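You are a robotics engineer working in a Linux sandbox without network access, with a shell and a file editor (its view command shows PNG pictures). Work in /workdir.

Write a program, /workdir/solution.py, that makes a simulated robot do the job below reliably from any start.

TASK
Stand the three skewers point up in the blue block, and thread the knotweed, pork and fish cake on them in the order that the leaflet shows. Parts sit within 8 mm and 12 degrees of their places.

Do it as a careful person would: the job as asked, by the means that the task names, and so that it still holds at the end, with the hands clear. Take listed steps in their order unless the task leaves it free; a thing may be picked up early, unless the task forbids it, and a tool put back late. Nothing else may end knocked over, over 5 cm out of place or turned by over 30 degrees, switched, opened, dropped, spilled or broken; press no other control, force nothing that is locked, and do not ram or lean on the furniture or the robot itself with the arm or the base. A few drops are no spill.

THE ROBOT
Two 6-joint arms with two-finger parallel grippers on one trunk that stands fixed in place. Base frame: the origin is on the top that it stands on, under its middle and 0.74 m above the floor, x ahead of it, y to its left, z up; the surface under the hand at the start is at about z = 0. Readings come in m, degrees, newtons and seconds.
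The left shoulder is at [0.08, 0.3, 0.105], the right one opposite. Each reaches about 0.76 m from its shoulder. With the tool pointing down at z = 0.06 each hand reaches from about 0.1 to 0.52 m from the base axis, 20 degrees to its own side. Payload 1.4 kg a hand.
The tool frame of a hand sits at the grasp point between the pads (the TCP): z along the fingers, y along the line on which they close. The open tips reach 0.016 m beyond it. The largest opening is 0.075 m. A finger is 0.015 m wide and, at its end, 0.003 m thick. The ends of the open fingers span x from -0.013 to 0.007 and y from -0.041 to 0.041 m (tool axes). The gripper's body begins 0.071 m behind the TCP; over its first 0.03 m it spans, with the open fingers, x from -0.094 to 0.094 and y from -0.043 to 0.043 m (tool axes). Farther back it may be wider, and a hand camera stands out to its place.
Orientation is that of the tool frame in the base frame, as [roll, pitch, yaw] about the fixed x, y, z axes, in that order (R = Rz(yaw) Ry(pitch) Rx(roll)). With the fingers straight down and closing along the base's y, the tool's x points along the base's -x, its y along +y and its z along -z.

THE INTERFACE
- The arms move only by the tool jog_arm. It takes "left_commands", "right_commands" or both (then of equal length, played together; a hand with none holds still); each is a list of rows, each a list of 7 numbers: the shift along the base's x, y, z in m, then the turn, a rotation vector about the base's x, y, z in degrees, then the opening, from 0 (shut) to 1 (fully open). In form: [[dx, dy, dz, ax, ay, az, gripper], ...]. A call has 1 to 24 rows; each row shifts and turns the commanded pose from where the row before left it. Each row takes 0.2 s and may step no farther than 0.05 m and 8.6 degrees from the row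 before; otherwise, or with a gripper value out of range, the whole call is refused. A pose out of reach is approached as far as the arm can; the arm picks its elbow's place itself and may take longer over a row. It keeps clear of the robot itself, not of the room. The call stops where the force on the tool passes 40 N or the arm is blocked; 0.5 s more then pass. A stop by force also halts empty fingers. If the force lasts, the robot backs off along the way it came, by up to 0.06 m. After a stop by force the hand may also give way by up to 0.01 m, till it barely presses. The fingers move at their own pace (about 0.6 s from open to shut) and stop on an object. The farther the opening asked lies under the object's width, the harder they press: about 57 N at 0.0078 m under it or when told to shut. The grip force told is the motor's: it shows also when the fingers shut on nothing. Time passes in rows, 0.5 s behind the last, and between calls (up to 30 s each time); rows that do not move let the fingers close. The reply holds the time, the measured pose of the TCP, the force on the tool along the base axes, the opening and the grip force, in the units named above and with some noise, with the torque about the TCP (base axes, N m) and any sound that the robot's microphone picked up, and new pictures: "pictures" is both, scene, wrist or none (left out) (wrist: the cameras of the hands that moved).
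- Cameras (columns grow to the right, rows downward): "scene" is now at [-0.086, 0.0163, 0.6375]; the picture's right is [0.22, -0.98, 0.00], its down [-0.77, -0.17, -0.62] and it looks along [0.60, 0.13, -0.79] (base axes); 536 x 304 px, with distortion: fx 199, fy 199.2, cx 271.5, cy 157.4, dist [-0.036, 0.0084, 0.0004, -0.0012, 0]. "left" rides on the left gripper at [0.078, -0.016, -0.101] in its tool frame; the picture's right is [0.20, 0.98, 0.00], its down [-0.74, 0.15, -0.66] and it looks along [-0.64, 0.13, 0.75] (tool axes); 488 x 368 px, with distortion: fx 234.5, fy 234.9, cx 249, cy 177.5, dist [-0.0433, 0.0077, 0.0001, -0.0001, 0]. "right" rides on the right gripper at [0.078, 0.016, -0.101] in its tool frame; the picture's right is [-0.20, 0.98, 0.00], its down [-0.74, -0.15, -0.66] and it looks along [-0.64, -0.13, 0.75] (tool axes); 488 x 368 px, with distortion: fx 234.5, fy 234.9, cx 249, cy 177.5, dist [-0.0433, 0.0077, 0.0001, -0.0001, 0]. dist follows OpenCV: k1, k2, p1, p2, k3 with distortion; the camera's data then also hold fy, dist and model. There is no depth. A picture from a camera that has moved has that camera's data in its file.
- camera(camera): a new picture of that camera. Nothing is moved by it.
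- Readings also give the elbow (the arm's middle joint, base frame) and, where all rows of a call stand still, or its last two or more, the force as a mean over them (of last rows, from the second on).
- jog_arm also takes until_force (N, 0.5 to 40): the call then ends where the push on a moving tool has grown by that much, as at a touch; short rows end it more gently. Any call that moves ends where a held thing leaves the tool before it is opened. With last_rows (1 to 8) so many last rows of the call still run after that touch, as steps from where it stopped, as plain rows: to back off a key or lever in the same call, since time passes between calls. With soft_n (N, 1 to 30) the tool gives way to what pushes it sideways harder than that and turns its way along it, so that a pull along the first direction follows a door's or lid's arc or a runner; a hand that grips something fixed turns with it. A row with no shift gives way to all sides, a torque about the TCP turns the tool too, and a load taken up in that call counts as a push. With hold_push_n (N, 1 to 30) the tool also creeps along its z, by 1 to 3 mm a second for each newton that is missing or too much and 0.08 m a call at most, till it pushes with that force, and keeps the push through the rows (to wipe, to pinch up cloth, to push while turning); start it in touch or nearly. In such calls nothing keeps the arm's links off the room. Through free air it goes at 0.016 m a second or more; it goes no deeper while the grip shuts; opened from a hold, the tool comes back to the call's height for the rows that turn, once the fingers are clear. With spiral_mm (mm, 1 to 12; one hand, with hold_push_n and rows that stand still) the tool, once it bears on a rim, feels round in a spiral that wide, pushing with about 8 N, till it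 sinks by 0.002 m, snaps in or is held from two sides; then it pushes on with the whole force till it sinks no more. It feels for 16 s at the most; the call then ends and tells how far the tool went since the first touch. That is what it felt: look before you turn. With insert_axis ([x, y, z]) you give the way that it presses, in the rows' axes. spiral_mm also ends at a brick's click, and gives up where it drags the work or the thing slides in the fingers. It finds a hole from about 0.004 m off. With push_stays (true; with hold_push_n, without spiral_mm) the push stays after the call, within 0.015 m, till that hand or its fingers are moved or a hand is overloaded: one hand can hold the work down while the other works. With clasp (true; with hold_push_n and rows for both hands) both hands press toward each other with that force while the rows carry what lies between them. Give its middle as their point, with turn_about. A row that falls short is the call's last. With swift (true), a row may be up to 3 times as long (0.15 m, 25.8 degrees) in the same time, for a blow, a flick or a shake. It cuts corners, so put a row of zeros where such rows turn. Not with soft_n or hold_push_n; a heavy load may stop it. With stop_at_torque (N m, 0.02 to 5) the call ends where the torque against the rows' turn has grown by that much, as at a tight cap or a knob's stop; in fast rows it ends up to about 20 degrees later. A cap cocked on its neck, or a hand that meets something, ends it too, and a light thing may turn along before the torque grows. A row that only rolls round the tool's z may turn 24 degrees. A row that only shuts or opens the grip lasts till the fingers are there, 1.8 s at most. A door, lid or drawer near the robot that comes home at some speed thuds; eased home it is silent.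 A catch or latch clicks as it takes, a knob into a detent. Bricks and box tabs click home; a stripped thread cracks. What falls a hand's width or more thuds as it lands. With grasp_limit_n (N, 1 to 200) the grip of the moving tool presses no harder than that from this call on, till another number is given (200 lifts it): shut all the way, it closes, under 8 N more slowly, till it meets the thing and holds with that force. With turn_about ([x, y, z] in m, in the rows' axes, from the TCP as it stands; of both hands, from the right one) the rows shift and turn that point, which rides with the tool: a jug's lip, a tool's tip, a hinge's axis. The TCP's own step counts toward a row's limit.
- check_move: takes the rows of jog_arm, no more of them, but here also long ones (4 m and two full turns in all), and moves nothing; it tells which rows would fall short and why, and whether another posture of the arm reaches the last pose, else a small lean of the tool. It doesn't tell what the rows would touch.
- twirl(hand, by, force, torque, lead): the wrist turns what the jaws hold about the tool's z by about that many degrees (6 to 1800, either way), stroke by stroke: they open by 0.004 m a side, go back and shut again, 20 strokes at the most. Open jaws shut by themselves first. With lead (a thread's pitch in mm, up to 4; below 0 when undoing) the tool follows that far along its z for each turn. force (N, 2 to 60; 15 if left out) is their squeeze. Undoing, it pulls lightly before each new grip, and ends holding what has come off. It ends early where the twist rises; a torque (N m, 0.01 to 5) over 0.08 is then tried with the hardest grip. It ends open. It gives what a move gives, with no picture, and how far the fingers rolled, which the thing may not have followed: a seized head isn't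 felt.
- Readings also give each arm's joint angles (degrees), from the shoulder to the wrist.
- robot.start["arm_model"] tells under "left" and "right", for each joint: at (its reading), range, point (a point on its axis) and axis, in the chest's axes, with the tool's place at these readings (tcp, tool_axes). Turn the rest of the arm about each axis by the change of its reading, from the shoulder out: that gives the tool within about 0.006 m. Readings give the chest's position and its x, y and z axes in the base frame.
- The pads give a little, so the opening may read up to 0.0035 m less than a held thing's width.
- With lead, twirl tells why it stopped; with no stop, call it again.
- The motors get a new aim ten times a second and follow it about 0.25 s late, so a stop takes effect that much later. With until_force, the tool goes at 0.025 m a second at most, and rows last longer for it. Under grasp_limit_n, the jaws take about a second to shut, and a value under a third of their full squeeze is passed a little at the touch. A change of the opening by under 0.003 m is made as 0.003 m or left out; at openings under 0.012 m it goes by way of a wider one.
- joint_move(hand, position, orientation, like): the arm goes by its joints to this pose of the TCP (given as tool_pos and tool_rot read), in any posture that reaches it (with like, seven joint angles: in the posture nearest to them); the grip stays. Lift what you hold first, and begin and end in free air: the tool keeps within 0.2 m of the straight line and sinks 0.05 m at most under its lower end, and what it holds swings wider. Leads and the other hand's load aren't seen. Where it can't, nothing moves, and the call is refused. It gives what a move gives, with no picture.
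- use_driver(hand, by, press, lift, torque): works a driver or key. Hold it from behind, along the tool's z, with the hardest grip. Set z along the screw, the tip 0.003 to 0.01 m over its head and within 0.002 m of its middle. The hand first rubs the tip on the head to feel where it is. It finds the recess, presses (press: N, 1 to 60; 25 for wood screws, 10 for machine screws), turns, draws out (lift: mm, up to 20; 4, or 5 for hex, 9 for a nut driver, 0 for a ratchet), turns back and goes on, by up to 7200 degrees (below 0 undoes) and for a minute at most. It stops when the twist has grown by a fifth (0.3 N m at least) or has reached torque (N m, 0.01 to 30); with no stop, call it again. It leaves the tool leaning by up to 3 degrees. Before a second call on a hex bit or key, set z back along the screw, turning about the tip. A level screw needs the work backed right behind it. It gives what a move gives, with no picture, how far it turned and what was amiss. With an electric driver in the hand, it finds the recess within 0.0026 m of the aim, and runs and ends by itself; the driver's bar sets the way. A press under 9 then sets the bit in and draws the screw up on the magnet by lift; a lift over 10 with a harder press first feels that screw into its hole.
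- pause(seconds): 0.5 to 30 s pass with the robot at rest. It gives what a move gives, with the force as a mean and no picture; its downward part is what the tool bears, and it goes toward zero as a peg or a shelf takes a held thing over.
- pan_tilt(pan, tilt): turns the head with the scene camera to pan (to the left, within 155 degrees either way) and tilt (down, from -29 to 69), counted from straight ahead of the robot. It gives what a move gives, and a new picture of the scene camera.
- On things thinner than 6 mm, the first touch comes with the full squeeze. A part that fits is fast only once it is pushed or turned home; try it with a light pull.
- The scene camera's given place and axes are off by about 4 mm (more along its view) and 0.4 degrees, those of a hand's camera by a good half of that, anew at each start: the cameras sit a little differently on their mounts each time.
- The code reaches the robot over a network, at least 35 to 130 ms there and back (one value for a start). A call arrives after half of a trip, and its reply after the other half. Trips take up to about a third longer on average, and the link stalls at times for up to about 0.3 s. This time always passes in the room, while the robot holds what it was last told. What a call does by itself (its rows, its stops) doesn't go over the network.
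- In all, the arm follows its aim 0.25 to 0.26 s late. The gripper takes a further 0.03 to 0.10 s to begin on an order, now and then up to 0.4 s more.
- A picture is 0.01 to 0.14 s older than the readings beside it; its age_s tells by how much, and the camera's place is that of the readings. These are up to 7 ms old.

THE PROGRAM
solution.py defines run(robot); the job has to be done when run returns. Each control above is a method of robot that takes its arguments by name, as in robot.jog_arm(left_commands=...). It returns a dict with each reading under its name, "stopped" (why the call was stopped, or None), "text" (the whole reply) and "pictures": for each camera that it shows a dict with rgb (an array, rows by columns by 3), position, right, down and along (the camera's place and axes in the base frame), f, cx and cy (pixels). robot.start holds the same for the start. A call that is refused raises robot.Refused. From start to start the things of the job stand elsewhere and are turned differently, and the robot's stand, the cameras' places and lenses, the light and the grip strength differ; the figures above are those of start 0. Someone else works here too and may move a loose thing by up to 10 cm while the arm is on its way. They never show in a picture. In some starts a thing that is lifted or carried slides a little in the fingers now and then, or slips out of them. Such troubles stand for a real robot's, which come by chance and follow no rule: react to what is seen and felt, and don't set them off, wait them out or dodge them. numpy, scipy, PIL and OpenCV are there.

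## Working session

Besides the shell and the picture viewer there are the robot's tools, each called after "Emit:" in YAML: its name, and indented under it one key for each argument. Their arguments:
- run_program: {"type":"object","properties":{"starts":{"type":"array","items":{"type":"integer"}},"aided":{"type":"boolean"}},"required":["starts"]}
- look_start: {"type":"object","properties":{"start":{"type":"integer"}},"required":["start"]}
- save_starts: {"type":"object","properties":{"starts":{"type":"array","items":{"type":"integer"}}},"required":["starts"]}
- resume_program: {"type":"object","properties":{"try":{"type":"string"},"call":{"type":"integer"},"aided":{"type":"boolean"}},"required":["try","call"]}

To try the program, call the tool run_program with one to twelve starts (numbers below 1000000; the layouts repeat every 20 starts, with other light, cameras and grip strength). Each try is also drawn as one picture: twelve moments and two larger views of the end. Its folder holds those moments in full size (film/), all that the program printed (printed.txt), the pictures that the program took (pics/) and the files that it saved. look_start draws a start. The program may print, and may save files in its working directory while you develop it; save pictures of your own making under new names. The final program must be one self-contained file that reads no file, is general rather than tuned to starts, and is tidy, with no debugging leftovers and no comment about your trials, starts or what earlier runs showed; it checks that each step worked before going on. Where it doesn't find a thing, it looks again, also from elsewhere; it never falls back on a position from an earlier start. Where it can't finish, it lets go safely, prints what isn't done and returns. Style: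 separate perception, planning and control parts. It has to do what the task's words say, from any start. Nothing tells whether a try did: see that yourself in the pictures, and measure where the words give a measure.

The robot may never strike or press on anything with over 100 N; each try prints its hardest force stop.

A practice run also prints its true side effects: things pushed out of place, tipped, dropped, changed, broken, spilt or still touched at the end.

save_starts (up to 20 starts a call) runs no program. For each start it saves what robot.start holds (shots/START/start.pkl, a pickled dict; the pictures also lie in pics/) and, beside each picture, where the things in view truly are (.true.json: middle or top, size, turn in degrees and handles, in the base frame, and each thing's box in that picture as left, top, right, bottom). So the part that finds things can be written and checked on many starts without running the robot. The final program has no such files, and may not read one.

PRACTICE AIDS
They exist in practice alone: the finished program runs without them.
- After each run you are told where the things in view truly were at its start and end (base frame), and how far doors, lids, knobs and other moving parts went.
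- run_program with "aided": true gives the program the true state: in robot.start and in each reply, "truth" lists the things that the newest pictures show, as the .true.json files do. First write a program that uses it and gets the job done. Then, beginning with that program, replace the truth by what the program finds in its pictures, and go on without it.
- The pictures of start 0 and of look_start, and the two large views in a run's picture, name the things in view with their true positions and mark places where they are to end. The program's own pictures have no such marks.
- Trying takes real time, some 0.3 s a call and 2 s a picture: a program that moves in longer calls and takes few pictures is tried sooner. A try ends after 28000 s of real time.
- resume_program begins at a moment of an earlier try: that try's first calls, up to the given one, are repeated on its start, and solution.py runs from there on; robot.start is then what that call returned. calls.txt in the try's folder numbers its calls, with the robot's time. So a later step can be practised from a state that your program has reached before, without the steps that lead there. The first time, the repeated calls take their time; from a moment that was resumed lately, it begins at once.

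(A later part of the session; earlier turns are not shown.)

```bash
cd /workdir; wc dev/src/*; head -c 29000 dev/src/10_vision.py
```

```text
   277   1403  11496 dev/src/00_head.py
    46    305   2317 dev/src/05_body.py
   642   3781  32218 dev/src/10_vision.py
   312   1617  13966 dev/src/20_world.py
   523   3261  25884 dev/src/30_plan.py
   138    618   6002 dev/src/40_hand.py
   493   2047  21908 dev/src/50_job.py
  2431  13032 113791 total
# =========================================================================================
# Perception
# =========================================================================================

JITTER = np.r_[[0.06 * DEG] * 3, [0.0003] * 3]


def sample(image, pixels):
    """An image's values at fractional pixels (..., 2)."""
    flat = np.asarray(pixels, np.float32).reshape(-1, 2)
    padded = np.resize(flat, (len(flat) // 1024 + 1, 1024, 2))
    values = cv2.remap(image, padded, None, cv2.INTER_LINEAR, borderMode=cv2.BORDER_REPLICATE)
    values = values.reshape(-1, *image.shape[2:])[:len(flat)]
    return values.reshape(*np.shape(pixels)[:-1], *image.shape[2:])


class Picture:
    """An undistorted picture, its colours, and where its camera is believed to be."""

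    def __init__(self, camera, data, posture=None):
        self.camera = camera
        axes = Rotation.from_matrix(np.transpose([data["right"], data["down"], data["along"]]))
        self.given = self.pose = frame(axes.as_matrix(), data["position"])
        self.posture, self.jitter = posture, JITTER
        self.focus = np.array([data["f"], data.get("fy", data["f"])])
        self.centre = np.array([data["cx"], data["cy"]])
        matrix = np.array([[self.focus[0], 0, self.centre[0]], [0, self.focus[1], self.centre[1]],
                           [0, 0, 1]])
        self.size = np.array(data["rgb"].shape[1::-1])
        maps = cv2.initUndistortRectifyMap(matrix, np.asarray(data.get("dist", np.zeros(5))), None,
                                           matrix, tuple(self.size), cv2.CV_32FC1)
        self.rgb = cv2.remap(data["rgb"], *maps, cv2.INTER_CUBIC).astype(np.float32)
        self.cover = np.full(self.rgb.shape[:2], 9, np.float32)
        self.likeness = {}

        smooth = cv2.GaussianBlur(self.rgb, (0, 0), 0.7)
        red, green, blue = np.moveaxis(np.log(smooth + 6), -1, 0)
        self.light, warm, lush = smooth.mean(-1), red - blue, green - (red + blue) / 2
        grey = (self.light > 70) & (smooth.max(-1) < 245) & (abs(warm - 0.08) < 0.33)
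        grey &= abs(lush) < 0.12
        self.warm = warm - (np.median(warm[grey]) if grey.any() else 0)
        self.lush = lush - (np.median(lush[grey]) if grey.any() else 0)
        self.tones = np.log(cv2.GaussianBlur(self.rgb, (0, 0), 0.5) + 25)

    @property
    def eye(self):
        return self.pose[:3, 3]

    def like(self, kind):
        """How much each pixel has the colour of a kind of thing, from 0 to 1."""
        if kind not in self.likeness:
            self.likeness[kind] = COLOURS[kind](self).astype(np.float32)
        return self.likeness[kind]

    def tinted(self, hue, width, faint, full):
        off = abs(np.degrees(np.arctan2(self.lush, self.warm)) - hue)
        return ramp(np.hypot(self.lush, self.warm), faint, full) * ramp(-off, -2 * width, -width)

    def blue_print(self):
        paper = cv2.morphologyEx(self.light, cv2.MORPH_CLOSE, np.ones((41, 41)))
        return ramp(-self.warm, 0.02, 0.2) * ramp(1 - self.light / (paper + 1), 0.2, 0.4)

    def glitter(self):
        slopes = [cv2.Sobel(self.tones.mean(-1), cv2.CV_32F, *order) for order in ((1, 0), (0, 1))]
        return cv2.GaussianBlur(ramp(np.hypot(*slopes), 0.1, 0.5), (0, 0), 1)

    def flatten(self, local):
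        return local[..., :2] / np.maximum(local[..., 2:], 1e-3) * self.focus + self.centre

    def project(self, points):
        return self.flatten(apply(inverse(self.pose), points))

    def rays(self, pixels):
        flat = (np.asarray(pixels) - self.centre) / self.focus
        return np.concatenate([flat, np.ones_like(flat[..., :1])], -1) @ self.pose[:3, :3].T

    def on_level(self, pixels, height):
        rays = self.rays(pixels)
        return self.eye + rays * (height - self.eye[2]) / np.minimum(rays[..., 2:], -1e-3)

    def shows(self, local, border=3):
        """Which points, in the camera's frame, lie in the picture with nothing before them."""
        pixels = self.flatten(local)
        inside = ((pixels > border) & (pixels < self.size - 1 - border)).all(-1)
        column, row = np.moveaxis(np.clip(pixels + 0.5, 0, self.size - 1).astype(int), -1, 0)
        return inside & (local[..., 2] > 0.02) & (local[..., 2] < self.cover[row, column])

    def sees(self, points, border=3):
        return self.shows(apply(inverse(self.pose), points), border)

    def is_near(self, points):
        """Which points are near enough, and seen steeply enough, to make out small things."""
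        sight = self.eye - points
        return (length(sight) < 0.42) & (unit(sight)[..., 2] > 0.45)

    def hide_behind(self, spheres):
        """Notes how far the view reaches at each pixel before it meets one of the spheres."""
        self.cover[:] = 9
        local = apply(inverse(self.pose), spheres[:, :3])
        for i in np.argsort(-local[:, 2] - spheres[:, 3]):
            (x, y, depth), radius = local[i], spheres[i, 3]
            if depth > 1.2 * radius and np.hypot(x, y) < 2 * depth:
                across = self.focus[0] * radius / depth
                axes = 16 * across * np.array([length(local[i]) / depth, 1])
                cv2.ellipse(self.cover, tuple((16 * self.flatten(local[i])).astype(int)),
                            tuple(axes.astype(int)), np.degrees(np.arctan2(y, x)), 0, 360,
                            float(depth + radius), -1, cv2.LINE_8, 4)


COLOURS = {
    "block": lambda p: np.sqrt(ramp(-p.warm, 0.04, 0.3)) * ramp(p.light, 30, 50),
    "holder": lambda p: ramp(p.warm, 0.35, 0.6) * ramp(-p.lush, -0.12, -0.03),
    "leaflet": Picture.blue_print,
    "tray": Picture.glitter,
    "skewer": lambda p: p.tinted(15, 6, 0.08, 0.4),
    "knotweed": lambda p: p.tinted(43, 12, 0.05, 0.25),
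    "pork": lambda p: p.tinted(-27, 10, 0.04, 0.18),
    "fish cake": lambda p: p.tinted(5, 12, 0.02, 0.15),
}


def prism(section, low, high, step, place=np.eye(4)):
    """Points along a convex prism's edges, each with its two faces' normals and its run."""
    corners = np.c_[section, np.zeros(len(section))]
    sides = unit(np.cross(np.roll(corners, -1, 0) - corners, UP))
    rows = []
    for i, (corner, after) in enumerate(zip(corners, np.roll(corners, -1, 0))):
        for start, end, *faces in ((corner + high * UP, after + high * UP, UP, sides[i]),
                                   (corner + low * UP, after + low * UP, -UP, sides[i]),
                                   (corner + low * UP, corner + high * UP, sides[i - 1], sides[i])):
            count = int(length(end - start) / step) + 1
            run = unit(np.cross(*faces)) * length(end - start) / count
            rows += [[start + (k + 0.5) / count * (end - start), *faces, run] for k in range(count)]
    return np.array(rows) @ place[:3, :3].T + np.outer([1, 0, 0, 0], place[:3, 3])


class Solid:
    """A thing of one colour, made of prisms, as a camera sees its edges."""

    SHARP = 0.0

    def __init__(self, kind, *prisms):
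        self.kind = kind
        self.points, self.first, self.second, self.runs = np.swapaxes(np.concatenate(prisms), 0, 1)

    def outline(self, poses, creases=False):
        """The edge points seen from a camera, for poses (k, 4, 4) in that camera's frame.

        Gives the index of the pose and of the point, the point in the camera's frame, the
        outward normal in the picture, the edge's seen length, and whether it is on the rim.
        """
        sight = inverse(poses)[:, None, :3, 3] - self.points
        first, second = ((sight * normals).sum(-1) > 0 for normals in (self.first, self.second))
        k, n = np.nonzero((first | second) if creases else (first != second))
        rotations = poses[k, :3, :3]
        local = -np.einsum("nij,nj->ni", rotations, sight[k, n])
        outward = np.cross(self.runs[n], unit(sight[k, n])) * np.where(first[k, n], 1, -1)[:, None]
        normals = unit(np.einsum("nij,nj->ni", rotations[:, :2], outward))
        return k, n, local, normals, length(outward), first[k, n] != second[k, n]

    def contrast(self, picture, poses, gap):
        """For each pose, how well the outline parts this kind's colour from others.

        Gives the match, up to 1 for a perfect one in full view, and the share that is in view.
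        """
        k, _, local, normals, weights, _ = self.outline(inverse(picture.pose) @ poses)
        pixels, like = picture.flatten(local), picture.like(self.kind)
        seen = weights * picture.shows(local) / np.bincount(k, weights, len(poses))[k]
        inner, outer = pixels - gap * normals, pixels + gap * normals
        step = sample(like, inner) - sample(like, outer)
        if self.SHARP:
            jump = length(sample(picture.tones, inner) - sample(picture.tones, outer)) / np.sqrt(gap)
            coloured = np.sqrt(sample(like, pixels - max(gap, 1.5) * normals))
            step += self.SHARP * (1.4 * coloured * jump / (jump + 0.35) - step)
        return np.bincount(k, seen * step, len(poses)), np.bincount(k, seen, len(poses))

    def share_seen(self, picture, pose):
        return self.contrast(picture, pose[None], 1.5)[1][0]

    def edges(self, picture, pose, reach):
        """Finds the edges within some pixels of where they should be."""
        wide = reach > 3
        _, n, local, normals, _, rim = self.outline((inverse(picture.pose) @ pose)[None], not wide)
        keep = picture.shows(local, 5) & (wide | (self.points[n, 2] > 0.008))
        points, normals, rim = self.points[n[keep]], normals[keep], rim[keep]
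        pixels, like = picture.flatten(local[keep]), picture.like(self.kind)
        steps = np.arange(-reach - 1.5, reach + 1.51, 0.5)
        lines = pixels[:, None] + steps[:, None] * normals[:, None]
        if wide:
            values = sample(like, lines)
            slopes = 28 * (values[:, :-4] - values[:, 4:])
        else:
            across = (normals[:, ::-1] * [1, -1])[:, None]
            values = sum(sample(picture.rgb, lines + d * across) for d in (-1.5, -0.5, 0.5, 1.5)) / 4
            change = unit(values[:, :4].mean(1) - values[:, -4:].mean(1))
            slopes = np.einsum("nsc,nc->ns", values[:, 1:-3] - values[:, 3:-1], change)
        peak = np.clip(slopes.argmax(1), 1, slopes.shape[1] - 2)
        before, top, after = (slopes[np.arange(len(peak)), peak + d] for d in (-1, 0, 1))
        between = 0.5 * (before - after) / np.minimum(before - 2 * top + after, -1e-6)
        found = pixels + (steps[2 + peak] + 0.5 * np.clip(between, -1, 1))[:, None] * normals
        good = (top > 4) & (top >= before) & (top >= after)
        good &= (sample(like, found - 3 * normals) > 0.25)
        good &= rim | (sample(like, found + 3 * normals) > 0.3)
        return Edges(points[good], normals[good], found[good], np.minimum(top[good] / 25, 1))


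class Skewer(Solid):
    """A skewer from its foot along z, the wide side of its paddle along x."""

    SHARP = 0.5

    def __init__(self, low):
        paddle = [prism(rectangle(*PADDLE[:2]), 0, PADDLE[2], 0.0015)] if low < PADDLE[2] else []
        point = SKEWER_LENGTH - 0.008
        shaft = prism(circle(SKEWER_RADIUS, 8), max(low, PADDLE[2]), point, 0.005)
        shaft = shaft[abs(shaft[:, 1, 2]) < 0.5]
        tip = prism(circle(SKEWER_RADIUS / 2, 6), point, SKEWER_LENGTH - 0.001, 0.003)
        super().__init__("skewer", *paddle, shaft, tip[tip[:, 1, 2] > -0.5])


class Ring(Solid):
    """A ring about its middle, its hole along z, perhaps squeezed to a width along y."""

    SHARP = 0.5

    def __init__(self, kind, width=1.0):
        self.radius, self.height = RING_SIZE[kind]
        self.shape = disc(1.0) * [1, min(width / (2 * self.radius), 1), 1]
        super().__init__(kind, prism(self.radius * self.shape[:, :2], -self.height / 2,
                                     self.height / 2, 0.007))

    def end_face(self, picture, poses):
        """Evidence for or against the hole and the near rim of the end that faces the camera."""
        local = inverse(picture.pose) @ poses
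        facing = -(unit(local[:, :3, 3]) * local[:, :3, 2]).sum(-1)
        end = shifted(local, np.sign(facing)[:, None] * self.height / 2 * local[:, :3, 2])
        hole, face = (apply(end, self.shape * (HOLE_RADIUS + d)) for d in (-0.0016, 0.002))
        dark, bright = (sample(picture.tones, picture.flatten(p)).mean(-1) for p in (hole, face))
        coloured = np.sqrt(sample(picture.like(self.kind), picture.flatten(face)))
        evidence = np.tanh(1.5 * (bright - dark)) * (0.5 + 0.5 * coloured) - 0.15
        evidence = (evidence * picture.shows(face)).mean(1)

        rim = apply(end, self.shape * self.radius)
        near = ramp(-(unit(rim - end[:, None, :3, 3]) * unit(rim)).sum(-1), 0, 0.6)
        down = unit(picture.flatten(local[:, :3, 3]) - picture.flatten(end[:, :3, 3]))[:, None]
        above, below = (sample(picture.tones, picture.flatten(rim) + d * down) for d in (-1, 1))
        crease = (np.tanh(3 * length(above - below)) - 0.4) * near * picture.shows(rim)
        return (0.3 * evidence + 0.2 * crease.mean(1)) * ramp(abs(facing), 0.08, 0.25)

    def contrast(self, picture, poses, gap):
        match, seen = super().contrast(picture, poses, gap)
        return match + self.end_face(picture, poses), seen


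@dataclass
class Edges:
    """Points of a solid, and the lines in a picture on which they were found."""
    points: np.ndarray
    normals: np.ndarray
    pixels: np.ndarray
    weights: np.ndarray

    def misfit(self, picture, pose):
        """Distances from the lines in pixels, the points, and the distances' gradients."""
        points = apply(pose, self.points)
        local = apply(inverse(picture.pose), points)
        pull = self.normals * picture.focus / local[:, 2:]
        gradients = np.c_[pull, -(pull * local[:, :2]).sum(1) / local[:, 2]]
        distances = ((picture.flatten(local) - self.pixels) * self.normals).sum(1)
        return distances, points, gradients @ picture.pose[:3, :3].T


def rectangle(length_, width):
    return np.array([(1, -1), (1, 1), (-1, 1), (-1, -1)]) * [length_ / 2, width / 2]


def circle(radius, count=12):
    angles = np.linspace(0, 2 * np.pi, count, endpoint=False)
    return radius * np.c_[np.cos(angles), np.sin(angles)]


def disc(radius):
    """Points round the origin on a level."""
    return np.c_[circle(radius), np.zeros(12)]


CARD_FACE = frame(turn([0, CARD_LEAN, 0]) @ np.array([[0, 0, -1], [-1, 0, 0], [0, 1, 0]]))
BOXES = {kind: Solid(kind, prism(rectangle(*size[:2]), 0, size[2], 0.005))
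         for kind, size in BOX_SIZE.items()}
BLUE_PRINT = Solid("leaflet", *(prism(patch, -1e-4, 0, 0.008, CARD_FACE) for patch in BLUE_PATCHES))
SOLIDS = {"skewer": Skewer(0), **{kind: Ring(kind) for kind in RING_SIZE}}


def search(score, spread, gaps, count=400):
    """The offset that scores best, among those to be expected from a spread (size x ways).

    score(offsets, gap) rates many offsets; each gap is one round, narrower than the last.
    """
    random = np.random.default_rng(0)
    ways = spread.shape[1]
    best, cloud = np.zeros((1, ways)), np.eye(ways) * 1.3
    for i, gap in enumerate(gaps):
        draws = random.standard_normal((count if i else 3 * count, ways)) @ cloud.T
        tried = np.vstack([best, draws + best[random.integers(len(best), size=len(draws))]])
        rated = score(tried @ spread.T, gap) - 0.004 * (tried ** 2).sum(1)
        best = tried[np.argsort(-rated)[:max(count // 25, 2 * ways)]]
        cloud = np.linalg.cholesky(0.5 * np.cov(best.T) + 0.1 * cloud @ cloud.T)
    return spread @ best[0]


def fit(pictures, solid, pose, pivot, doubt, gaps=(3, 2.5, 2, 1.5, 1.5, 1, 1, 1, 1)):
    """Betters a thing's pose; gives it and the match where the thing is in view.

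    doubt holds how far it may be turned about, and shifted along, the axes of the pivot pose.
    """
    def moved(twists):
        return nudged(pivot, twists) @ inverse(pivot) @ pose

    def score(twists, gap):
        return sum(solid.contrast(p, moved(twists), gap)[0] for p in pictures)

    spread = (np.kron(np.eye(2), pivot[:3, :3]) * doubt)[:, np.flatnonzero(doubt)]
    best = moved(search(score, spread, gaps, 50 * spread.shape[1]))
    return best, match_of(pictures, solid, best)


def match_of(pictures, solid, pose):
    match, seen = np.sum([solid.contrast(p, pose[None], 1.5) for p in pictures], 0)[:, 0]
    return match / max(seen, 0.25)


def paddle_misfits(picture, pose, twists):
    """For each twist of a skewer about its axis, how badly the paddle fits a picture.

    The colours across the paddle are taken to come in four even bands: two faces and the ground.
    """
    eye = apply(inverse(pose), picture.eye)
    outline, across = np.c_[rectangle(*PADDLE[:2]), np.zeros(4)], unit(np.cross(UP, eye))
    steps = np.linspace(-1, 1, 41) * ((outline @ across).max() + 0.003)
    end = min(0.001 + 0.0055 * eye[2] / length(eye[:2]), 0.011)
    heights = np.linspace(end, PADDLE[2] - end, 16)
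    points = apply(pose, heights[:, None, None] * UP + steps[:, None] * across)
    if picture.sees(points).mean() < 0.9:
        return np.zeros(len(twists))
    colours = 255 * ((sample(picture.rgb, picture.project(points)).clip(1) / 255) ** 2.2).mean(0)

    twist, shift = grid(twists, np.linspace(-0.0015, 0.0015, 21))
    corners = apply(on_table(0, 0, twist), outline)
    half = (corners @ across).max(1) - 0.0001
    crease = corners[np.arange(len(corners)), (corners @ eye).argmax(1)] @ across
    borders = np.c_[-half, np.clip(crease, -half, half), half] + shift[:, None]
    blur = 0.82 * length(eye) / picture.focus[0]
    passed = 0.5 + 0.5 * np.tanh((steps - borders[..., None]) / blur)
    bands, alike = -np.diff(passed, axis=1, prepend=1, append=0), np.array([0, 0.14, -0.14, 0])
    sums = bands @ colours
    tints = np.linalg.solve(bands @ np.swapaxes(bands, 1, 2) + np.outer(alike, alike), sums)
    residues = ((colours ** 2).sum() - (tints * sums).sum((1, 2))) / colours.size
    return np.log(residues.reshape(len(twists), -1).min(1) + 0.5)


def paddle_twist(pictures, pose):
    """How far a skewer is twisted about its axis from a pose."""
    twists = DEG * np.arange(-20, 21)
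    cost = 7 * sum(paddle_misfits(picture, pose, twists) for picture in pictures)
    cost += 0.5 * (twists / (7 * DEG)) ** 2
    return np.average(twists, weights=np.exp(cost.min() - cost))


def ring_guesses(picture, kind, ground):
    """Likely poses of rings of a kind that stand or lie on points of the ground."""
    solid, scale = SOLIDS[kind], picture.focus[0] / np.median(length(ground - picture.eye))
    like = cv2.blur(picture.like(kind), (int(0.01 * scale) + 1,) * 2)
    filling = sample(like, picture.project(ground + UP * solid.height / 2))
    spots = ground[np.argsort(-filling)[:min(3000, (filling > 0.3).sum())]]
    stances = [frame(origin=UP * solid.height / 2)]
    stances += [along([*axis, 0], UP * solid.radius) for axis in circle(1, 16)[:8]]
    if not len(spots):
        return
    rated = np.array([solid.contrast(picture, shifted(stance, spots), 0.0025 * scale)[0]
                      for stance in stances])
    for _ in range(9):
        if rated.max() < 0.2:
            return
        apart = length(spots - spots[rated.max(0).argmax()])
        near = np.where(apart < 0.012, rated, -1)
        yield shifted(stances[0], spots[near[0].argmax()])
        yield shifted(stances[1 + near[1:].max(1).argmax()], spots[near[1:].max(0).argmax()])
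        rated[:, apart < 0.016] = -1


def is_standing(pose):
    return abs(pose[2, 2]) > 0.7


def refine_ring(picture, kind, pose):
    """Betters a loose ring's pose and gives the match; lying counts as the less likely stance."""
    lying = not is_standing(pose)
    pose, match = fit([picture], SOLIDS[kind], pose, frame(origin=pose[:3, 3]),
                      [0, 0, 12 * DEG * lying, 0.002, 0.002, 0], (2, 1.5, 1, 1))
    return pose, match - 0.06 * lying


def find_rings(picture, ground):
    """The rings in full view on points of the ground as (pose, match, kind), the best first."""
    ground = ground[picture.sees(ground + 0.011 * UP, 8) & picture.is_near(ground)]
    found = [(*refine_ring(picture, kind, pose), kind) for kind in RING_SIZE if len(ground)
             for pose in ring_guesses(picture, kind, ground)]
    kept = []
    for pose, match, kind in sorted(found, key=lambda entry: -entry[1]):
        for other, better, name in kept:
            apart = (pose - other)[:3, 3]
            if better > match + 0.08:
                apart = np.cross(apart, unit(pose[:3, 3] - picture.eye))
            if length(apart) < 0.85 * (RING_SIZE[kind][0] + RING_SIZE[name][0]):
                break
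        else:
            if SOLIDS[kind].share_seen(picture, pose) > 0.8:
                kept.append((pose, match, kind))
    return kept


def find_lying_skewer(picture):
    """The pose and match of the likeliest skewer that lies about in a picture."""
    step, level = 0.0015, 0.015
    spots = np.stack(grid(np.arange(0, 0.55, step), np.arange(-0.6, 0.6, step), [level]), -1)
    colour = sample(picture.like("skewer"), picture.project(spots))
    colour *= picture.sees(spots) & picture.is_near(spots)
    colour = colour.reshape(len(np.arange(0, 0.55, step)), -1)
    x, y = (a.reshape(101, 101) for a in grid(*[step * np.arange(-50, 51)] * 2))
    lines = []
    for run in circle(1, 120)[:60]:
        off = abs(x * run[1] - y * run[0])
        ridge = ramp(-off, -0.003, -0.001) - 0.5 * ramp(-abs(off - 0.007), -0.003, -0.001)
        response = cv2.filter2D(colour, -1, ridge * (np.hypot(x, y) < SKEWER_LENGTH / 2))
        lines.append((response.max(), spots[response.argmax()], np.r_[run, 0]))
    _, middle, run = max(lines, key=lambda line: line[0])
    fits, sight = [], middle - picture.eye
    for height, way in itertools.product((0.003, 0.02, 0.042), (run, -run)):
        centre = frame(np.c_[np.cross(UP, way), UP, way], middle + sight * (height - level) / sight[2])
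        pose = centre @ frame(origin=-UP * SKEWER_LENGTH / 2)
        fits.append(fit([picture], SOLIDS["skewer"], pose, centre,
                        [6 * DEG, 1.5 * DEG, 0, 0.0015, 0.003, 0.012], (4, 3, 2, 2, 1.5, 1, 1)))
    return max(fits, key=lambda entry: entry[1] * SOLIDS["skewer"].share_seen(picture, entry[0]))


def refine_place(pictures, solid, place, doubt, gaps):
    """Betters a thing's x, y and yaw on the table; gives them and the match."""
    def score(offsets, gap):
        return np.mean([solid.contrast(p, on_table(*(place + offsets).T), gap)[0] for p in pictures], 0)

    offset = search(score, np.diag(doubt), gaps, 150)
    return place + offset, score(offset[None], gaps[-1])[0]


def find_on_table(picture, solid, yaws):
    """Searches the table for a large thing; gives its x, y, yaw and the match."""
    places = np.stack(grid(np.arange(0.05, 0.58, 0.01), np.arange(-0.35, 0.45, 0.01), yaws), -1)
    top = np.flatnonzero(solid.first[:, 2] > 0.3)
    top = top[::len(top) // 14]
    inner = solid.points[top] - 0.01 * solid.second[top]
    filling = sample(picture.like(solid.kind), picture.project(apply(on_table(*places.T), inner)))
    places = places[np.argsort(-filling.mean(1))[:2500]]
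    rough = places[solid.contrast(picture, on_table(*places.T), 2.5)[0].argmax()]
    return refine_place([picture], solid, rough, [0.008, 0.008, 5 * DEG], (2.5, 2, 1.5, 1.5))


def find_heap(picture, kind):
    """Roughly where most of a kind's colour lies on the table."""
    spots = np.stack(grid(np.arange(0.05, 0.55, 0.004), np.arange(-0.6, 0.6, 0.004), [0.015]), -1)
    colour = sample(picture.like(kind), picture.project(spots)) ** 2 * picture.sees(spots)
    amount = cv2.GaussianBlur(colour.reshape(125, -1), (0, 0), 12, borderType=cv2.BORDER_CONSTANT)
    return spots[amount.argmax()]


def find_tray(pictures, guesses):
    """The pose of a tray near one of some places, from the glitter along its rim."""
    def rim(inset):
        half, run = np.array(TRAY_SIZE[:2]) / 2 - inset, np.linspace(-0.75, 0.75, 9)
        sides = np.r_[np.c_[grid(run, [-1, 1])].T, np.c_[grid([-1, 1], run)].T] * half
        return np.c_[sides, np.full(len(sides), TRAY_SIZE[2] - 0.002)]

    def score(places, gap):
        poses, total = on_table(*places.T), 0
        on, off = (apply(poses, rim(inset)) for inset in (0.004, -0.003 - 0.004 * gap))
        for picture in pictures:
            inner, outer = (sample(picture.like("tray"), picture.project(p)) for p in (on, off))
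            total += ((inner - outer) * picture.sees(on) * picture.sees(off)).mean(1)
        return total

    places = np.array([guess + search(lambda offsets, gap: score(guess + offsets, gap),
                                      np.diag([0.02, 0.02, 15 * DEG]), (3, 3, 2, 2, 1, 1), 600)
                       for guess in np.array(guesses)])
    return on_table(*places[score(places, 1).argmax()])


def is_elsewhere(picture, solid, place):
    """Whether a large thing is missing from a picture, or fits much better in another place."""
    (match,), (seen,) = solid.contrast(picture, on_table(*place)[None], 2)
    if seen < 0.25:
        return False
    other, better = refine_place([picture], solid, place, [0.015, 0.015, 5 * DEG], (8, 6, 4, 3, 2))
    apart = length((other - place) * [1, 1, 0.1]) > 0.005
    return match < 0.12 * seen or (apart and better > 1.4 * match + 0.08)


def drawn_rings(card):
    """Where the leaflet draws the rings of the finished stacks, stack by stack from below."""
    spots = DRAWN_STACKS[:, None] + np.arange(LAYERS)[:, None] * DRAWN_RING_STEP
    return apply(card @ CARD_FACE, spots.reshape(-1, 3))


def read_leaflet(picture, card):
    """The kinds of ring on each skewer from below, or None if the drawing is not clear."""
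    spots = drawn_rings(card)
    warm, lush = (sample(tint, picture.project(spots)) for tint in (picture.warm, picture.lush))
    off = abs(np.degrees(np.arctan2(lush, warm))[:, None] - list(DRAWN_HUES.values()))
    if not picture.sees(spots).all() or off.min(1).max() > 11 or np.hypot(warm, lush).min() < 0.18:
        return None
    return np.array(list(DRAWN_HUES))[off.argmin(1)].reshape(-1, LAYERS).tolist()


class Survey:
    """One estimate of the arms' errors, the head camera's, and where block and holder stand.

    Each picture adds the edges of the two boxes. They are solved for together until settle()
    folds them into the prior.
    """

    PART = {"left": slice(0, 30), "right": slice(30, 60), "scene": slice(60, 66),
            "block": slice(66, 69), "holder": slice(69, 72)}
    UNKNOWN_PLACE = np.array([0.01, 0.01, 4 * DEG])

    def __init__(self, models):
        self.models = models
        self.prior = np.r_[ArmModel.USUAL, ArmModel.USUAL, np.zeros(12)]
        self.prior_spread = np.diag(np.r_[ArmModel.SPREAD, ArmModel.SPREAD, [0.4 * DEG] * 3,
                                          [0.004] * 3, self.UNKNOWN_PLACE, self.UNKNOWN_PLACE] ** 2)
        self.state, self.spread, self.sights = self.prior.copy(), self.prior_spread.copy(), {}
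        for side, model in models.items():
            model.errors = self.state[self.PART[side]]

    def pose(self, kind):
        return on_table(*self.state[self.PART[kind]])

    def settle(self):
        self.prior, self.prior_spread, self.sights = self.state.copy(), self.spread.copy(), {}

    def loosen(self, kind, doubt, place=None):
        """Allows for a box having moved, to a given place or by a little."""
        part = self.PART[kind]
        if place is not None:
            self.state[part] = place
        self.spread[part, part] += np.diag(np.square(doubt))
        self.settle()

    def predict(self, picture):
        """The pose of a picture's camera, and the twist that each unknown gives it."""
        part, effect = self.PART[picture.camera], np.zeros((6, len(self.state)))
        if picture.posture is None:
            pose, effect[:, part] = nudged(picture.given, self.state[part]), np.eye(6)
        else:
            q, play, reading = picture.posture
            pose, effect[:, part] = self.models[picture.camera].camera(
                q, play, inverse(reading) @ picture.given)
        return pose, effect

    def equations(self, picture, found, noise):
        """A picture's normal equations, over the unknowns and then its own jitter."""
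        pose, effect = self.predict(picture)
        jitter = self.sights[picture][1]
        picture.pose = nudged(pose, jitter)
        size = len(self.state)
        matrix = np.diag(np.r_[np.zeros(size), picture.jitter ** -2])
        vector = np.r_[np.zeros(size), jitter * picture.jitter ** -2]
        for kind, edges in found.items():
            box = self.pose(kind)
            distances, points, gradients = edges.misfit(picture, box)
            own = -np.c_[np.cross(points - picture.eye, gradients), gradients]
            rows = np.c_[own @ effect, own]
            rows[:, self.PART[kind]] = np.c_[gradients[:, :2],
                                             np.cross(points - box[:3, 3], gradients)[:, 2]]
            wei
```

```bash
cd /workdir; tail -c +28950 dev/src/10_vision.py; cat dev/src/20_world.py
```

```text
nts - box[:3, 3], gradients)[:, 2]]
            weights = edges.weights / (noise ** 2 + distances ** 2)
            matrix += rows.T @ (rows * weights[:, None])
            vector += rows.T @ (weights * distances)
        return matrix, vector

    def solve(self, noise=0.6, rounds=2):
        size, trust = len(self.state), np.linalg.inv(self.prior_spread)
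        for _ in range(rounds):
            matrix, vector, rests = trust.copy(), trust @ (self.state - self.prior), []
            for picture, (found, _) in self.sights.items():
                m, v = self.equations(picture, found, noise)
                rest = np.linalg.solve(m[size:, size:], np.c_[m[size:, :size], v[size:]])
                matrix += m[:size, :size] - m[:size, size:] @ rest[:, :-1]
                vector += v[:size] - m[:size, size:] @ rest[:, -1]
                rests.append(rest)
            self.spread = np.linalg.inv(matrix)
            step = -self.spread @ vector
            self.state += step
            for (picture, (_, jitter)), rest in zip(self.sights.items(), rests):
                jitter -= rest @ np.r_[step, 1]
                picture.pose = nudged(self.predict(picture)[0], jitter)

    def lock_on(self, picture):
        """Where the boxes seem to stand, searched as far as the estimate leaves them open."""
        effect, poses = self.predict(picture)[1], {}
        for kind, solid in BOXES.items():
            box = poses[kind] = self.pose(kind)
            relative = -effect
            relative[3:] -= np.cross(effect[:3].T, box[:3, 3] - picture.eye).T
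            relative[[3, 4, 2], self.PART[kind]] = np.eye(3)
            spread = np.linalg.cholesky(relative @ self.spread @ relative.T + np.diag(picture.jitter ** 2))
            if length(spread[3:].ravel()) > 0.002:
                poses[kind] = nudged(box, search(
                    lambda twists, gap: solid.contrast(picture, nudged(box, twists), gap)[0],
                    spread, (7, 5, 4, 3, 2), 200))
        return poses

    def add(self, picture, hiding):
        """Takes a picture in, given what may hide the boxes; names those that have clearly moved."""
        before = self.state.copy(), self.spread.copy()
        poses, found = self.lock_on(picture), {}
        self.sights[picture] = found, np.zeros(6)
        for kind, solid in BOXES.items():
            match, seen = solid.contrast(picture, poses[kind][None], 3)
            if seen > 0.2 and match > 0.25 * seen:
                found[kind] = solid.edges(picture, poses[kind], 5)
        for noise in (20, 4, 1.5):
            self.solve(noise, 1)
        picture.hide_behind(hiding())
        for reach in (4, 2.5, 2):
            found.update({kind: BOXES[kind].edges(picture, self.pose(kind), reach) for kind in found})
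            self.solve(max(reach / 4, 0.6))
        astray = [kind for kind, solid in BOXES.items()
                  if is_elsewhere(picture, solid, self.state[self.PART[kind]])]
        if astray:
            del self.sights[picture]
            self.state[:], self.spread = before
            picture.pose = self.predict(picture)[0]
        return [kind for kind in astray if picture.is_near(self.pose(kind)[:3, 3])
                and BOXES[kind].share_seen(picture, self.pose(kind)) > 0.5]

HEAP_KINDS = ("knotweed", "pork")
GOOD_MATCH, POOR_MATCH = 0.48, 0.3


@dataclass(eq=False)
class Thing:
    """A skewer or a ring, with its pose on what carries it: the table, a box or a hand.

    In a hand, seat is its pose as the fingers took it, and source the tool's pose then.
    """
    kind: str
    on: str
    local: np.ndarray
    match: float = 1.0
    seat: np.ndarray = None
    source: np.ndarray = None

    def extent(self):
        """The two ends of its axis in its own frame, and a radius that holds it."""
        if self.kind == "skewer":
            return np.outer([0, SKEWER_LENGTH + 0.003], UP), 0.0035
        radius, height = RING_SIZE[self.kind]
        return np.outer([-height / 2, height / 2], UP), radius


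@dataclass(eq=False)
class Stack:
    """A slot of the block: what the leaflet wants on it, and what is there.

    It is unsure while one more ring may have got on to it unseen.
    """
    wanted: list
    skewer: Thing = None
    rings: list = field(default_factory=list)
    unsure: bool = False

    def top(self):
        """How far up the skewer, from its foot, the next ring will rest."""
        return (BOX_SIZE["block"][2] - SLOT_FLOOR["block"]
                + sum(RING_SIZE[ring.kind][1] for ring in self.rings))


def in_slot(box, index):
    """The two poses on a box that a skewer can have in a slot."""
    quarter = np.pi / 2 * (box == "holder")
    spots = on_table((index - 1) * SLOT_PITCH[box], 0, quarter + np.array([0, np.pi]))
    return shifted(spots, UP * SLOT_FLOOR[box])


def slot_of(skewer):
    return round(skewer.local[0, 3] / SLOT_PITCH[skewer.on]) + 1


def upright(skewer):
    """The pose on its box of a standing skewer, without its lean."""
    return max(in_slot(skewer.on, slot_of(skewer)), key=lambda pose: pose[:3, 0] @ skewer.local[:3, 0])


def seated(kind, local):
    """A thing's pose in the tool frame once the pads have squared it up between them."""
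    axis, across = unit(local[:3, 2] * [1, 0, 1]), np.array([0.0, 1, 0])
    if kind != "skewer":
        return frame(np.c_[np.cross(across, axis), across, axis], local[:3, 3] * [1, 0, 1])
    pad = frame(origin=apply(local, UP * apply(inverse(local), PAD)))
    twist = np.r_[np.cross(local[:3, 2], axis), -pad[1, 3] * across]
    return nudged(pad, twist) @ inverse(pad) @ local


class World:
    """What is known of the table, kept up to date from pictures."""

    def __init__(self, hands):
        self.hands = hands
        self.survey = Survey({side: hand.model for side, hand in hands.items()})
        self.card, self.trays, self.things, self.stacks = None, {}, [], []

    # The books

    def other(self, hand):
        return self.hands[SIDES[1 - SIDES.index(hand.side)]]

    def carrier(self, name):
        if name in SIDES:
            return self.hands[name].pose
        return self.survey.pose(name) if name in BOXES else np.eye(4)

    def pose(self, thing):
        return self.carrier(thing.on) @ thing.local

    def put(self, thing, on, pose):
        thing.on, thing.local = on, inverse(self.carrier(on)) @ pose

    def held(self, hand):
        return next((thing for thing in self.things if thing.on == hand.side), None)

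    def loose(self, *kinds):
        return [t for t in self.things if t.kind in kinds and t.on in ("table", "holder")]

    def supply(self, kind):
        """The loose rings of a kind that are still needed, the surest first."""
        needed = sum(stack.wanted[len(stack.rings):].count(kind) for stack in self.stacks)
        return sorted(self.loose(kind), key=lambda ring: -ring.match)[:needed]

    def free_slots(self, box):
        taken = [slot_of(t) for t in self.things if t.kind == "skewer" and t.on == box]
        return [slot for slot in range(SKEWERS) if slot not in taken]

    def lacks_skewer(self):
        return sum(thing.kind == "skewer" for thing in self.things) < SKEWERS

    def ground(self):
        """Points on which a loose ring could rest: the table and the tops of the boxes."""
        spots = np.stack(grid(np.arange(0, 0.55, 0.003), np.arange(-0.62, 0.62, 0.003), [FLOOR]), -1)
        for kind, (x, y, z) in BOX_SIZE.items():
            outside = (abs(apply(inverse(self.carrier(kind)), spots)[:, :2]) - [x / 2, y / 2]).max(1)
            spots[outside < 0, 2] = z
            spots = spots[(outside < -0.002) | (outside > 0.007)]
        for thing in self.things:
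            if thing.on in BOXES:
                spots = spots[length(spots[:, :2] - self.pose(thing)[:2, 3]) > 0.013]
        return spots

    # What hides what

    def thing_spheres(self, without=()):
        """The leaflet, the boxes and the rings, as far as they hide what is behind them."""
        width, height = CARD_SIZE
        sheet = filled((-width / 2, -0.01, -0.03), (width / 2, height, 0), 0.016)
        found = [carried(self.card @ CARD_FACE, sheet)]
        for kind, (x, y, z) in BOX_SIZE.items():
            box = filled((-x / 2, -y / 2, 0), (x / 2, y / 2, z), 0.012)
            found.append(carried(self.carrier(kind), box))
        for thing in self.things:
            if thing.kind != "skewer" and thing.on not in without:
                ends, radius = thing.extent()
                found.append(rod(*apply(self.pose(thing), ends / 4), radius, 2))
        return np.vstack(found)

    def placed_spheres(self):
        """All of each thing that is in a hand or on a box, so that it is not found once more."""
        found = [np.zeros((0, 4))]
        for thing in self.things:
            if thing.on != "table":
                ends, radius = thing.extent()
                count = int(length(ends[1] - ends[0]) / radius) + 2
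                found.append(rod(*apply(self.pose(thing), 0.9 * ends), 1.1 * radius, count))
        return np.vstack(found)

    def robot_spheres(self, without=None):
        found = []
        for hand in self.hands.values():
            if hand is not without:
                tool, points, _ = hand.model.forward(hand.q, hand.play)
                found.append(carried(tool, hand_spheres(hand.side, round(hand.opening, 3))))
                found.append(link_spheres(points))
        return np.vstack(found)

    def spheres(self, without=None):
        return np.vstack([self.robot_spheres(without), self.thing_spheres()])

    # The large things

    def picture(self, camera, data):
        hand = self.hands.get(camera)
        picture = Picture(camera, data, hand and (hand.q, hand.play, hand.reading))
        picture.pose = self.survey.predict(picture)[0]
        picture.hide_behind(self.robot_spheres())
        return picture

    def track(self, picture):
        """Takes a picture into the survey; gives the boxes that are not where they were."""
        astray = self.survey.add(picture, self.spheres)
        picture.hide_behind(self.spheres())
        return astray

    def find_box(self, picture, kind):
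        """Looks all over the table for a box; tells whether it had moved."""
        place, match = find_on_table(picture, BOXES[kind], np.arange(0, np.pi, 10 * DEG))
        if match < 0.25:
            raise Setback(f"the {kind} is not in sight")
        known = place_of(self.carrier(kind))
        place[2] = known[2] + wrap(place[2] - known[2], np.pi)
        if length((place - known) * [1, 1, 0.1]) > 0.008:
            self.survey.loosen(kind, 0.5 * Survey.UNKNOWN_PLACE, place)
            return True
        self.survey.loosen(kind, 0.2 * Survey.UNKNOWN_PLACE)
        return False

    def find_card(self, picture):
        place, match = find_on_table(picture, BLUE_PRINT, DEG * np.arange(-32, 33, 4))
        if match < 0.15:
            raise Setback("the leaflet is not in sight")
        if self.card is None or length(place[:2] - self.card[:2, 3]) > 0.015:
            self.card = on_table(*place)

    def read_card(self, picture):
        """Betters the leaflet's place from a near picture, and reads it."""
        picture.hide_behind(self.robot_spheres())
        place, match = refine_place([picture], BLUE_PRINT, place_of(self.card),
                                    [0.012, 0.012, 3 * DEG], (8, 6, 4, 3, 2, 1.5, 1.5))
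        if match > 0.2:
            self.card = on_table(*place)
        return read_leaflet(picture, self.card)

    def holder_match(self, picture):
        """How well the holder fits a picture, standing about where it stood."""
        pose = self.carrier("holder")
        return max(match_of([picture], BOXES["holder"], pose),
                   fit([picture], BOXES["holder"], pose, pose, [0, 0, DEG, 0.0015, 0.0015, 0])[1])

    # The small things

    def note_rings(self, picture):
        """Brings the loose rings up to date with a picture."""
        picture.hide_behind(np.vstack([self.spheres(), self.placed_spheres()]))
        unseen = self.loose(*RING_SIZE)
        for pose, match, kind in find_rings(picture, self.ground()):
            ring = next((r for r in unseen if length((r.local - pose)[:3, 3]) < 0.01), None)
            if match > GOOD_MATCH and ring is None:
                self.things.append(Thing(kind, "table", pose, match))
            elif match > GOOD_MATCH:
                unseen.remove(ring)
                alike = kind == ring.kind and is_standing(pose) == is_standing(ring.local)
                if alike or match > refine_ring(picture, ring.kind, ring.local)[1] + 0.08:
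                    ring.kind, ring.local, ring.match = kind, pose, (match + ring.match) / 2
        for ring in unseen:
            if picture.is_near(ring.local[:3, 3]) and SOLIDS[ring.kind].share_seen(picture, ring.local) > 0.9:
                ring.match = min(ring.match, refine_ring(picture, ring.kind, ring.local)[1])
                if ring.match < POOR_MATCH:
                    self.things.remove(ring)

    def lying_skewer(self, picture):
        """A skewer that lies about in a picture, or None."""
        picture.hide_behind(np.vstack([self.spheres(), self.placed_spheres()]))
        pose, match = find_lying_skewer(picture)
        return Thing("skewer", "table", pose) if match > 0.4 else None

    def note_lying(self, pictures, skewer):
        """Books a lying skewer, which may point either way, if the pictures show it."""
        middle = frame(origin=UP * SKEWER_LENGTH / 2)
        centre, solid = skewer.local @ middle, SOLIDS["skewer"]
        doubt = np.array([8 * DEG, 2 * DEG, 10 * DEG, 0.002, 0.008, 0.008])
        fits = []
        for spin in (0, np.pi):
            pose = centre @ frame(turn([0, spin, 0])) @ inverse(middle)
            pose = fit(pictures, solid, pose, centre, doubt, (6, 5, 4, 3, 3, 2, 2))[0]
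            fits.append(fit(pictures, solid, pose, centre, 0.3 * doubt))
        skewer.local, match = max(fits, key=lambda entry: entry[1])
        if match > GOOD_MATCH:
            self.things.append(skewer)
        return match > GOOD_MATCH

    def note_standing(self, pictures, skewer):
        """Betters how a skewer leans in its slot; gives the match."""
        lean = twist_between(upright(skewer), skewer.local)
        start = self.carrier(skewer.on) @ nudged(upright(skewer), 0.7 * lean)
        low = next((stack.top() for stack in self.stacks if stack.skewer is skewer), 0.03)
        pose, match = fit(pictures, Skewer(low + 0.002), start, frame(origin=apply(start, 0.015 * UP)),
                          [1.3 * DEG, 1.3 * DEG, 0, 0.0004, 0.0004, 0.0007])
        if match > POOR_MATCH:
            self.put(skewer, skewer.on, pose)
        return match

    def note_planted(self, pictures, box, local):
        """Books a skewer in a slot if the pictures show it there."""
        skewer = Thing("skewer", box, local)
        if self.note_standing(pictures, skewer) < GOOD_MATCH:
            return False
        self.things.append(skewer)
        if box == "block":
            self.stacks[slot_of(skewer)].skewer = skewer
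        return True

    def note_held(self, pictures, hand):
        """Betters how a thing sits in the fingers, where it may have slid; gives the match.

        The first picture is that of the hand's own camera.
        """
        thing, tool = self.held(hand), pictures[0].pose @ inverse(hand.model.lens(hand.lens))
        if thing.kind == "skewer":
            solid, pivot = SOLIDS["skewer"], tool @ frame(origin=PAD)
        else:
            solid = Ring(thing.kind, hand.opening + 0.0007)
            pivot = tool @ frame(origin=thing.seat[:3, 3])
        doubt = np.array([0.7 * DEG, 2.2 * DEG, 0.7 * DEG, 0.0015, 0.0006, 0.0015])
        pose, match = fit(pictures, solid, tool @ thing.seat, pivot, doubt)
        if match < 0.7:
            slid = fit(pictures, solid, pose, pivot, doubt * [2, 5, 2, 3, 1.5, 4], (5, 4, 3, 3, 2, 2))[0]
            slid, better = fit(pictures, solid, slid, pivot, doubt)
            if better > max(match + 0.08, 0.4):
                pose, match, thing.seat = slid, better, seated(thing.kind, inverse(tool) @ slid)
        thing.match = match
        if match > POOR_MATCH:
            self.put(thing, hand.side, pose)
        return match

    def note_twist(self, pictures, skewer):
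        """Betters how far a held skewer has rolled between the pads."""
        roll = on_table(0, 0, paddle_twist(pictures, self.pose(skewer)))
        skewer.seat, skewer.local = skewer.seat @ roll, skewer.local @ roll

    def note_threaded(self, pictures, stack, least):
        """Books the next ring of a stack if the pictures show it there with some least match."""
        kind = stack.wanted[len(stack.rings)]
        pose = self.pose(stack.skewer) @ frame(origin=UP * (stack.top() + RING_SIZE[kind][1] / 2))
        pose, match = fit(pictures, SOLIDS[kind], pose, pose, [DEG, DEG, 0, 0.0015, 0.0015, 0.0007],
                          (2, 1.5, 1, 1))
        if match > least:
            stack.rings.append(Thing(kind, "block", inverse(self.carrier("block")) @ pose))
            self.things.append(stack.rings[-1])
            stack.unsure = False
        return match > least
```

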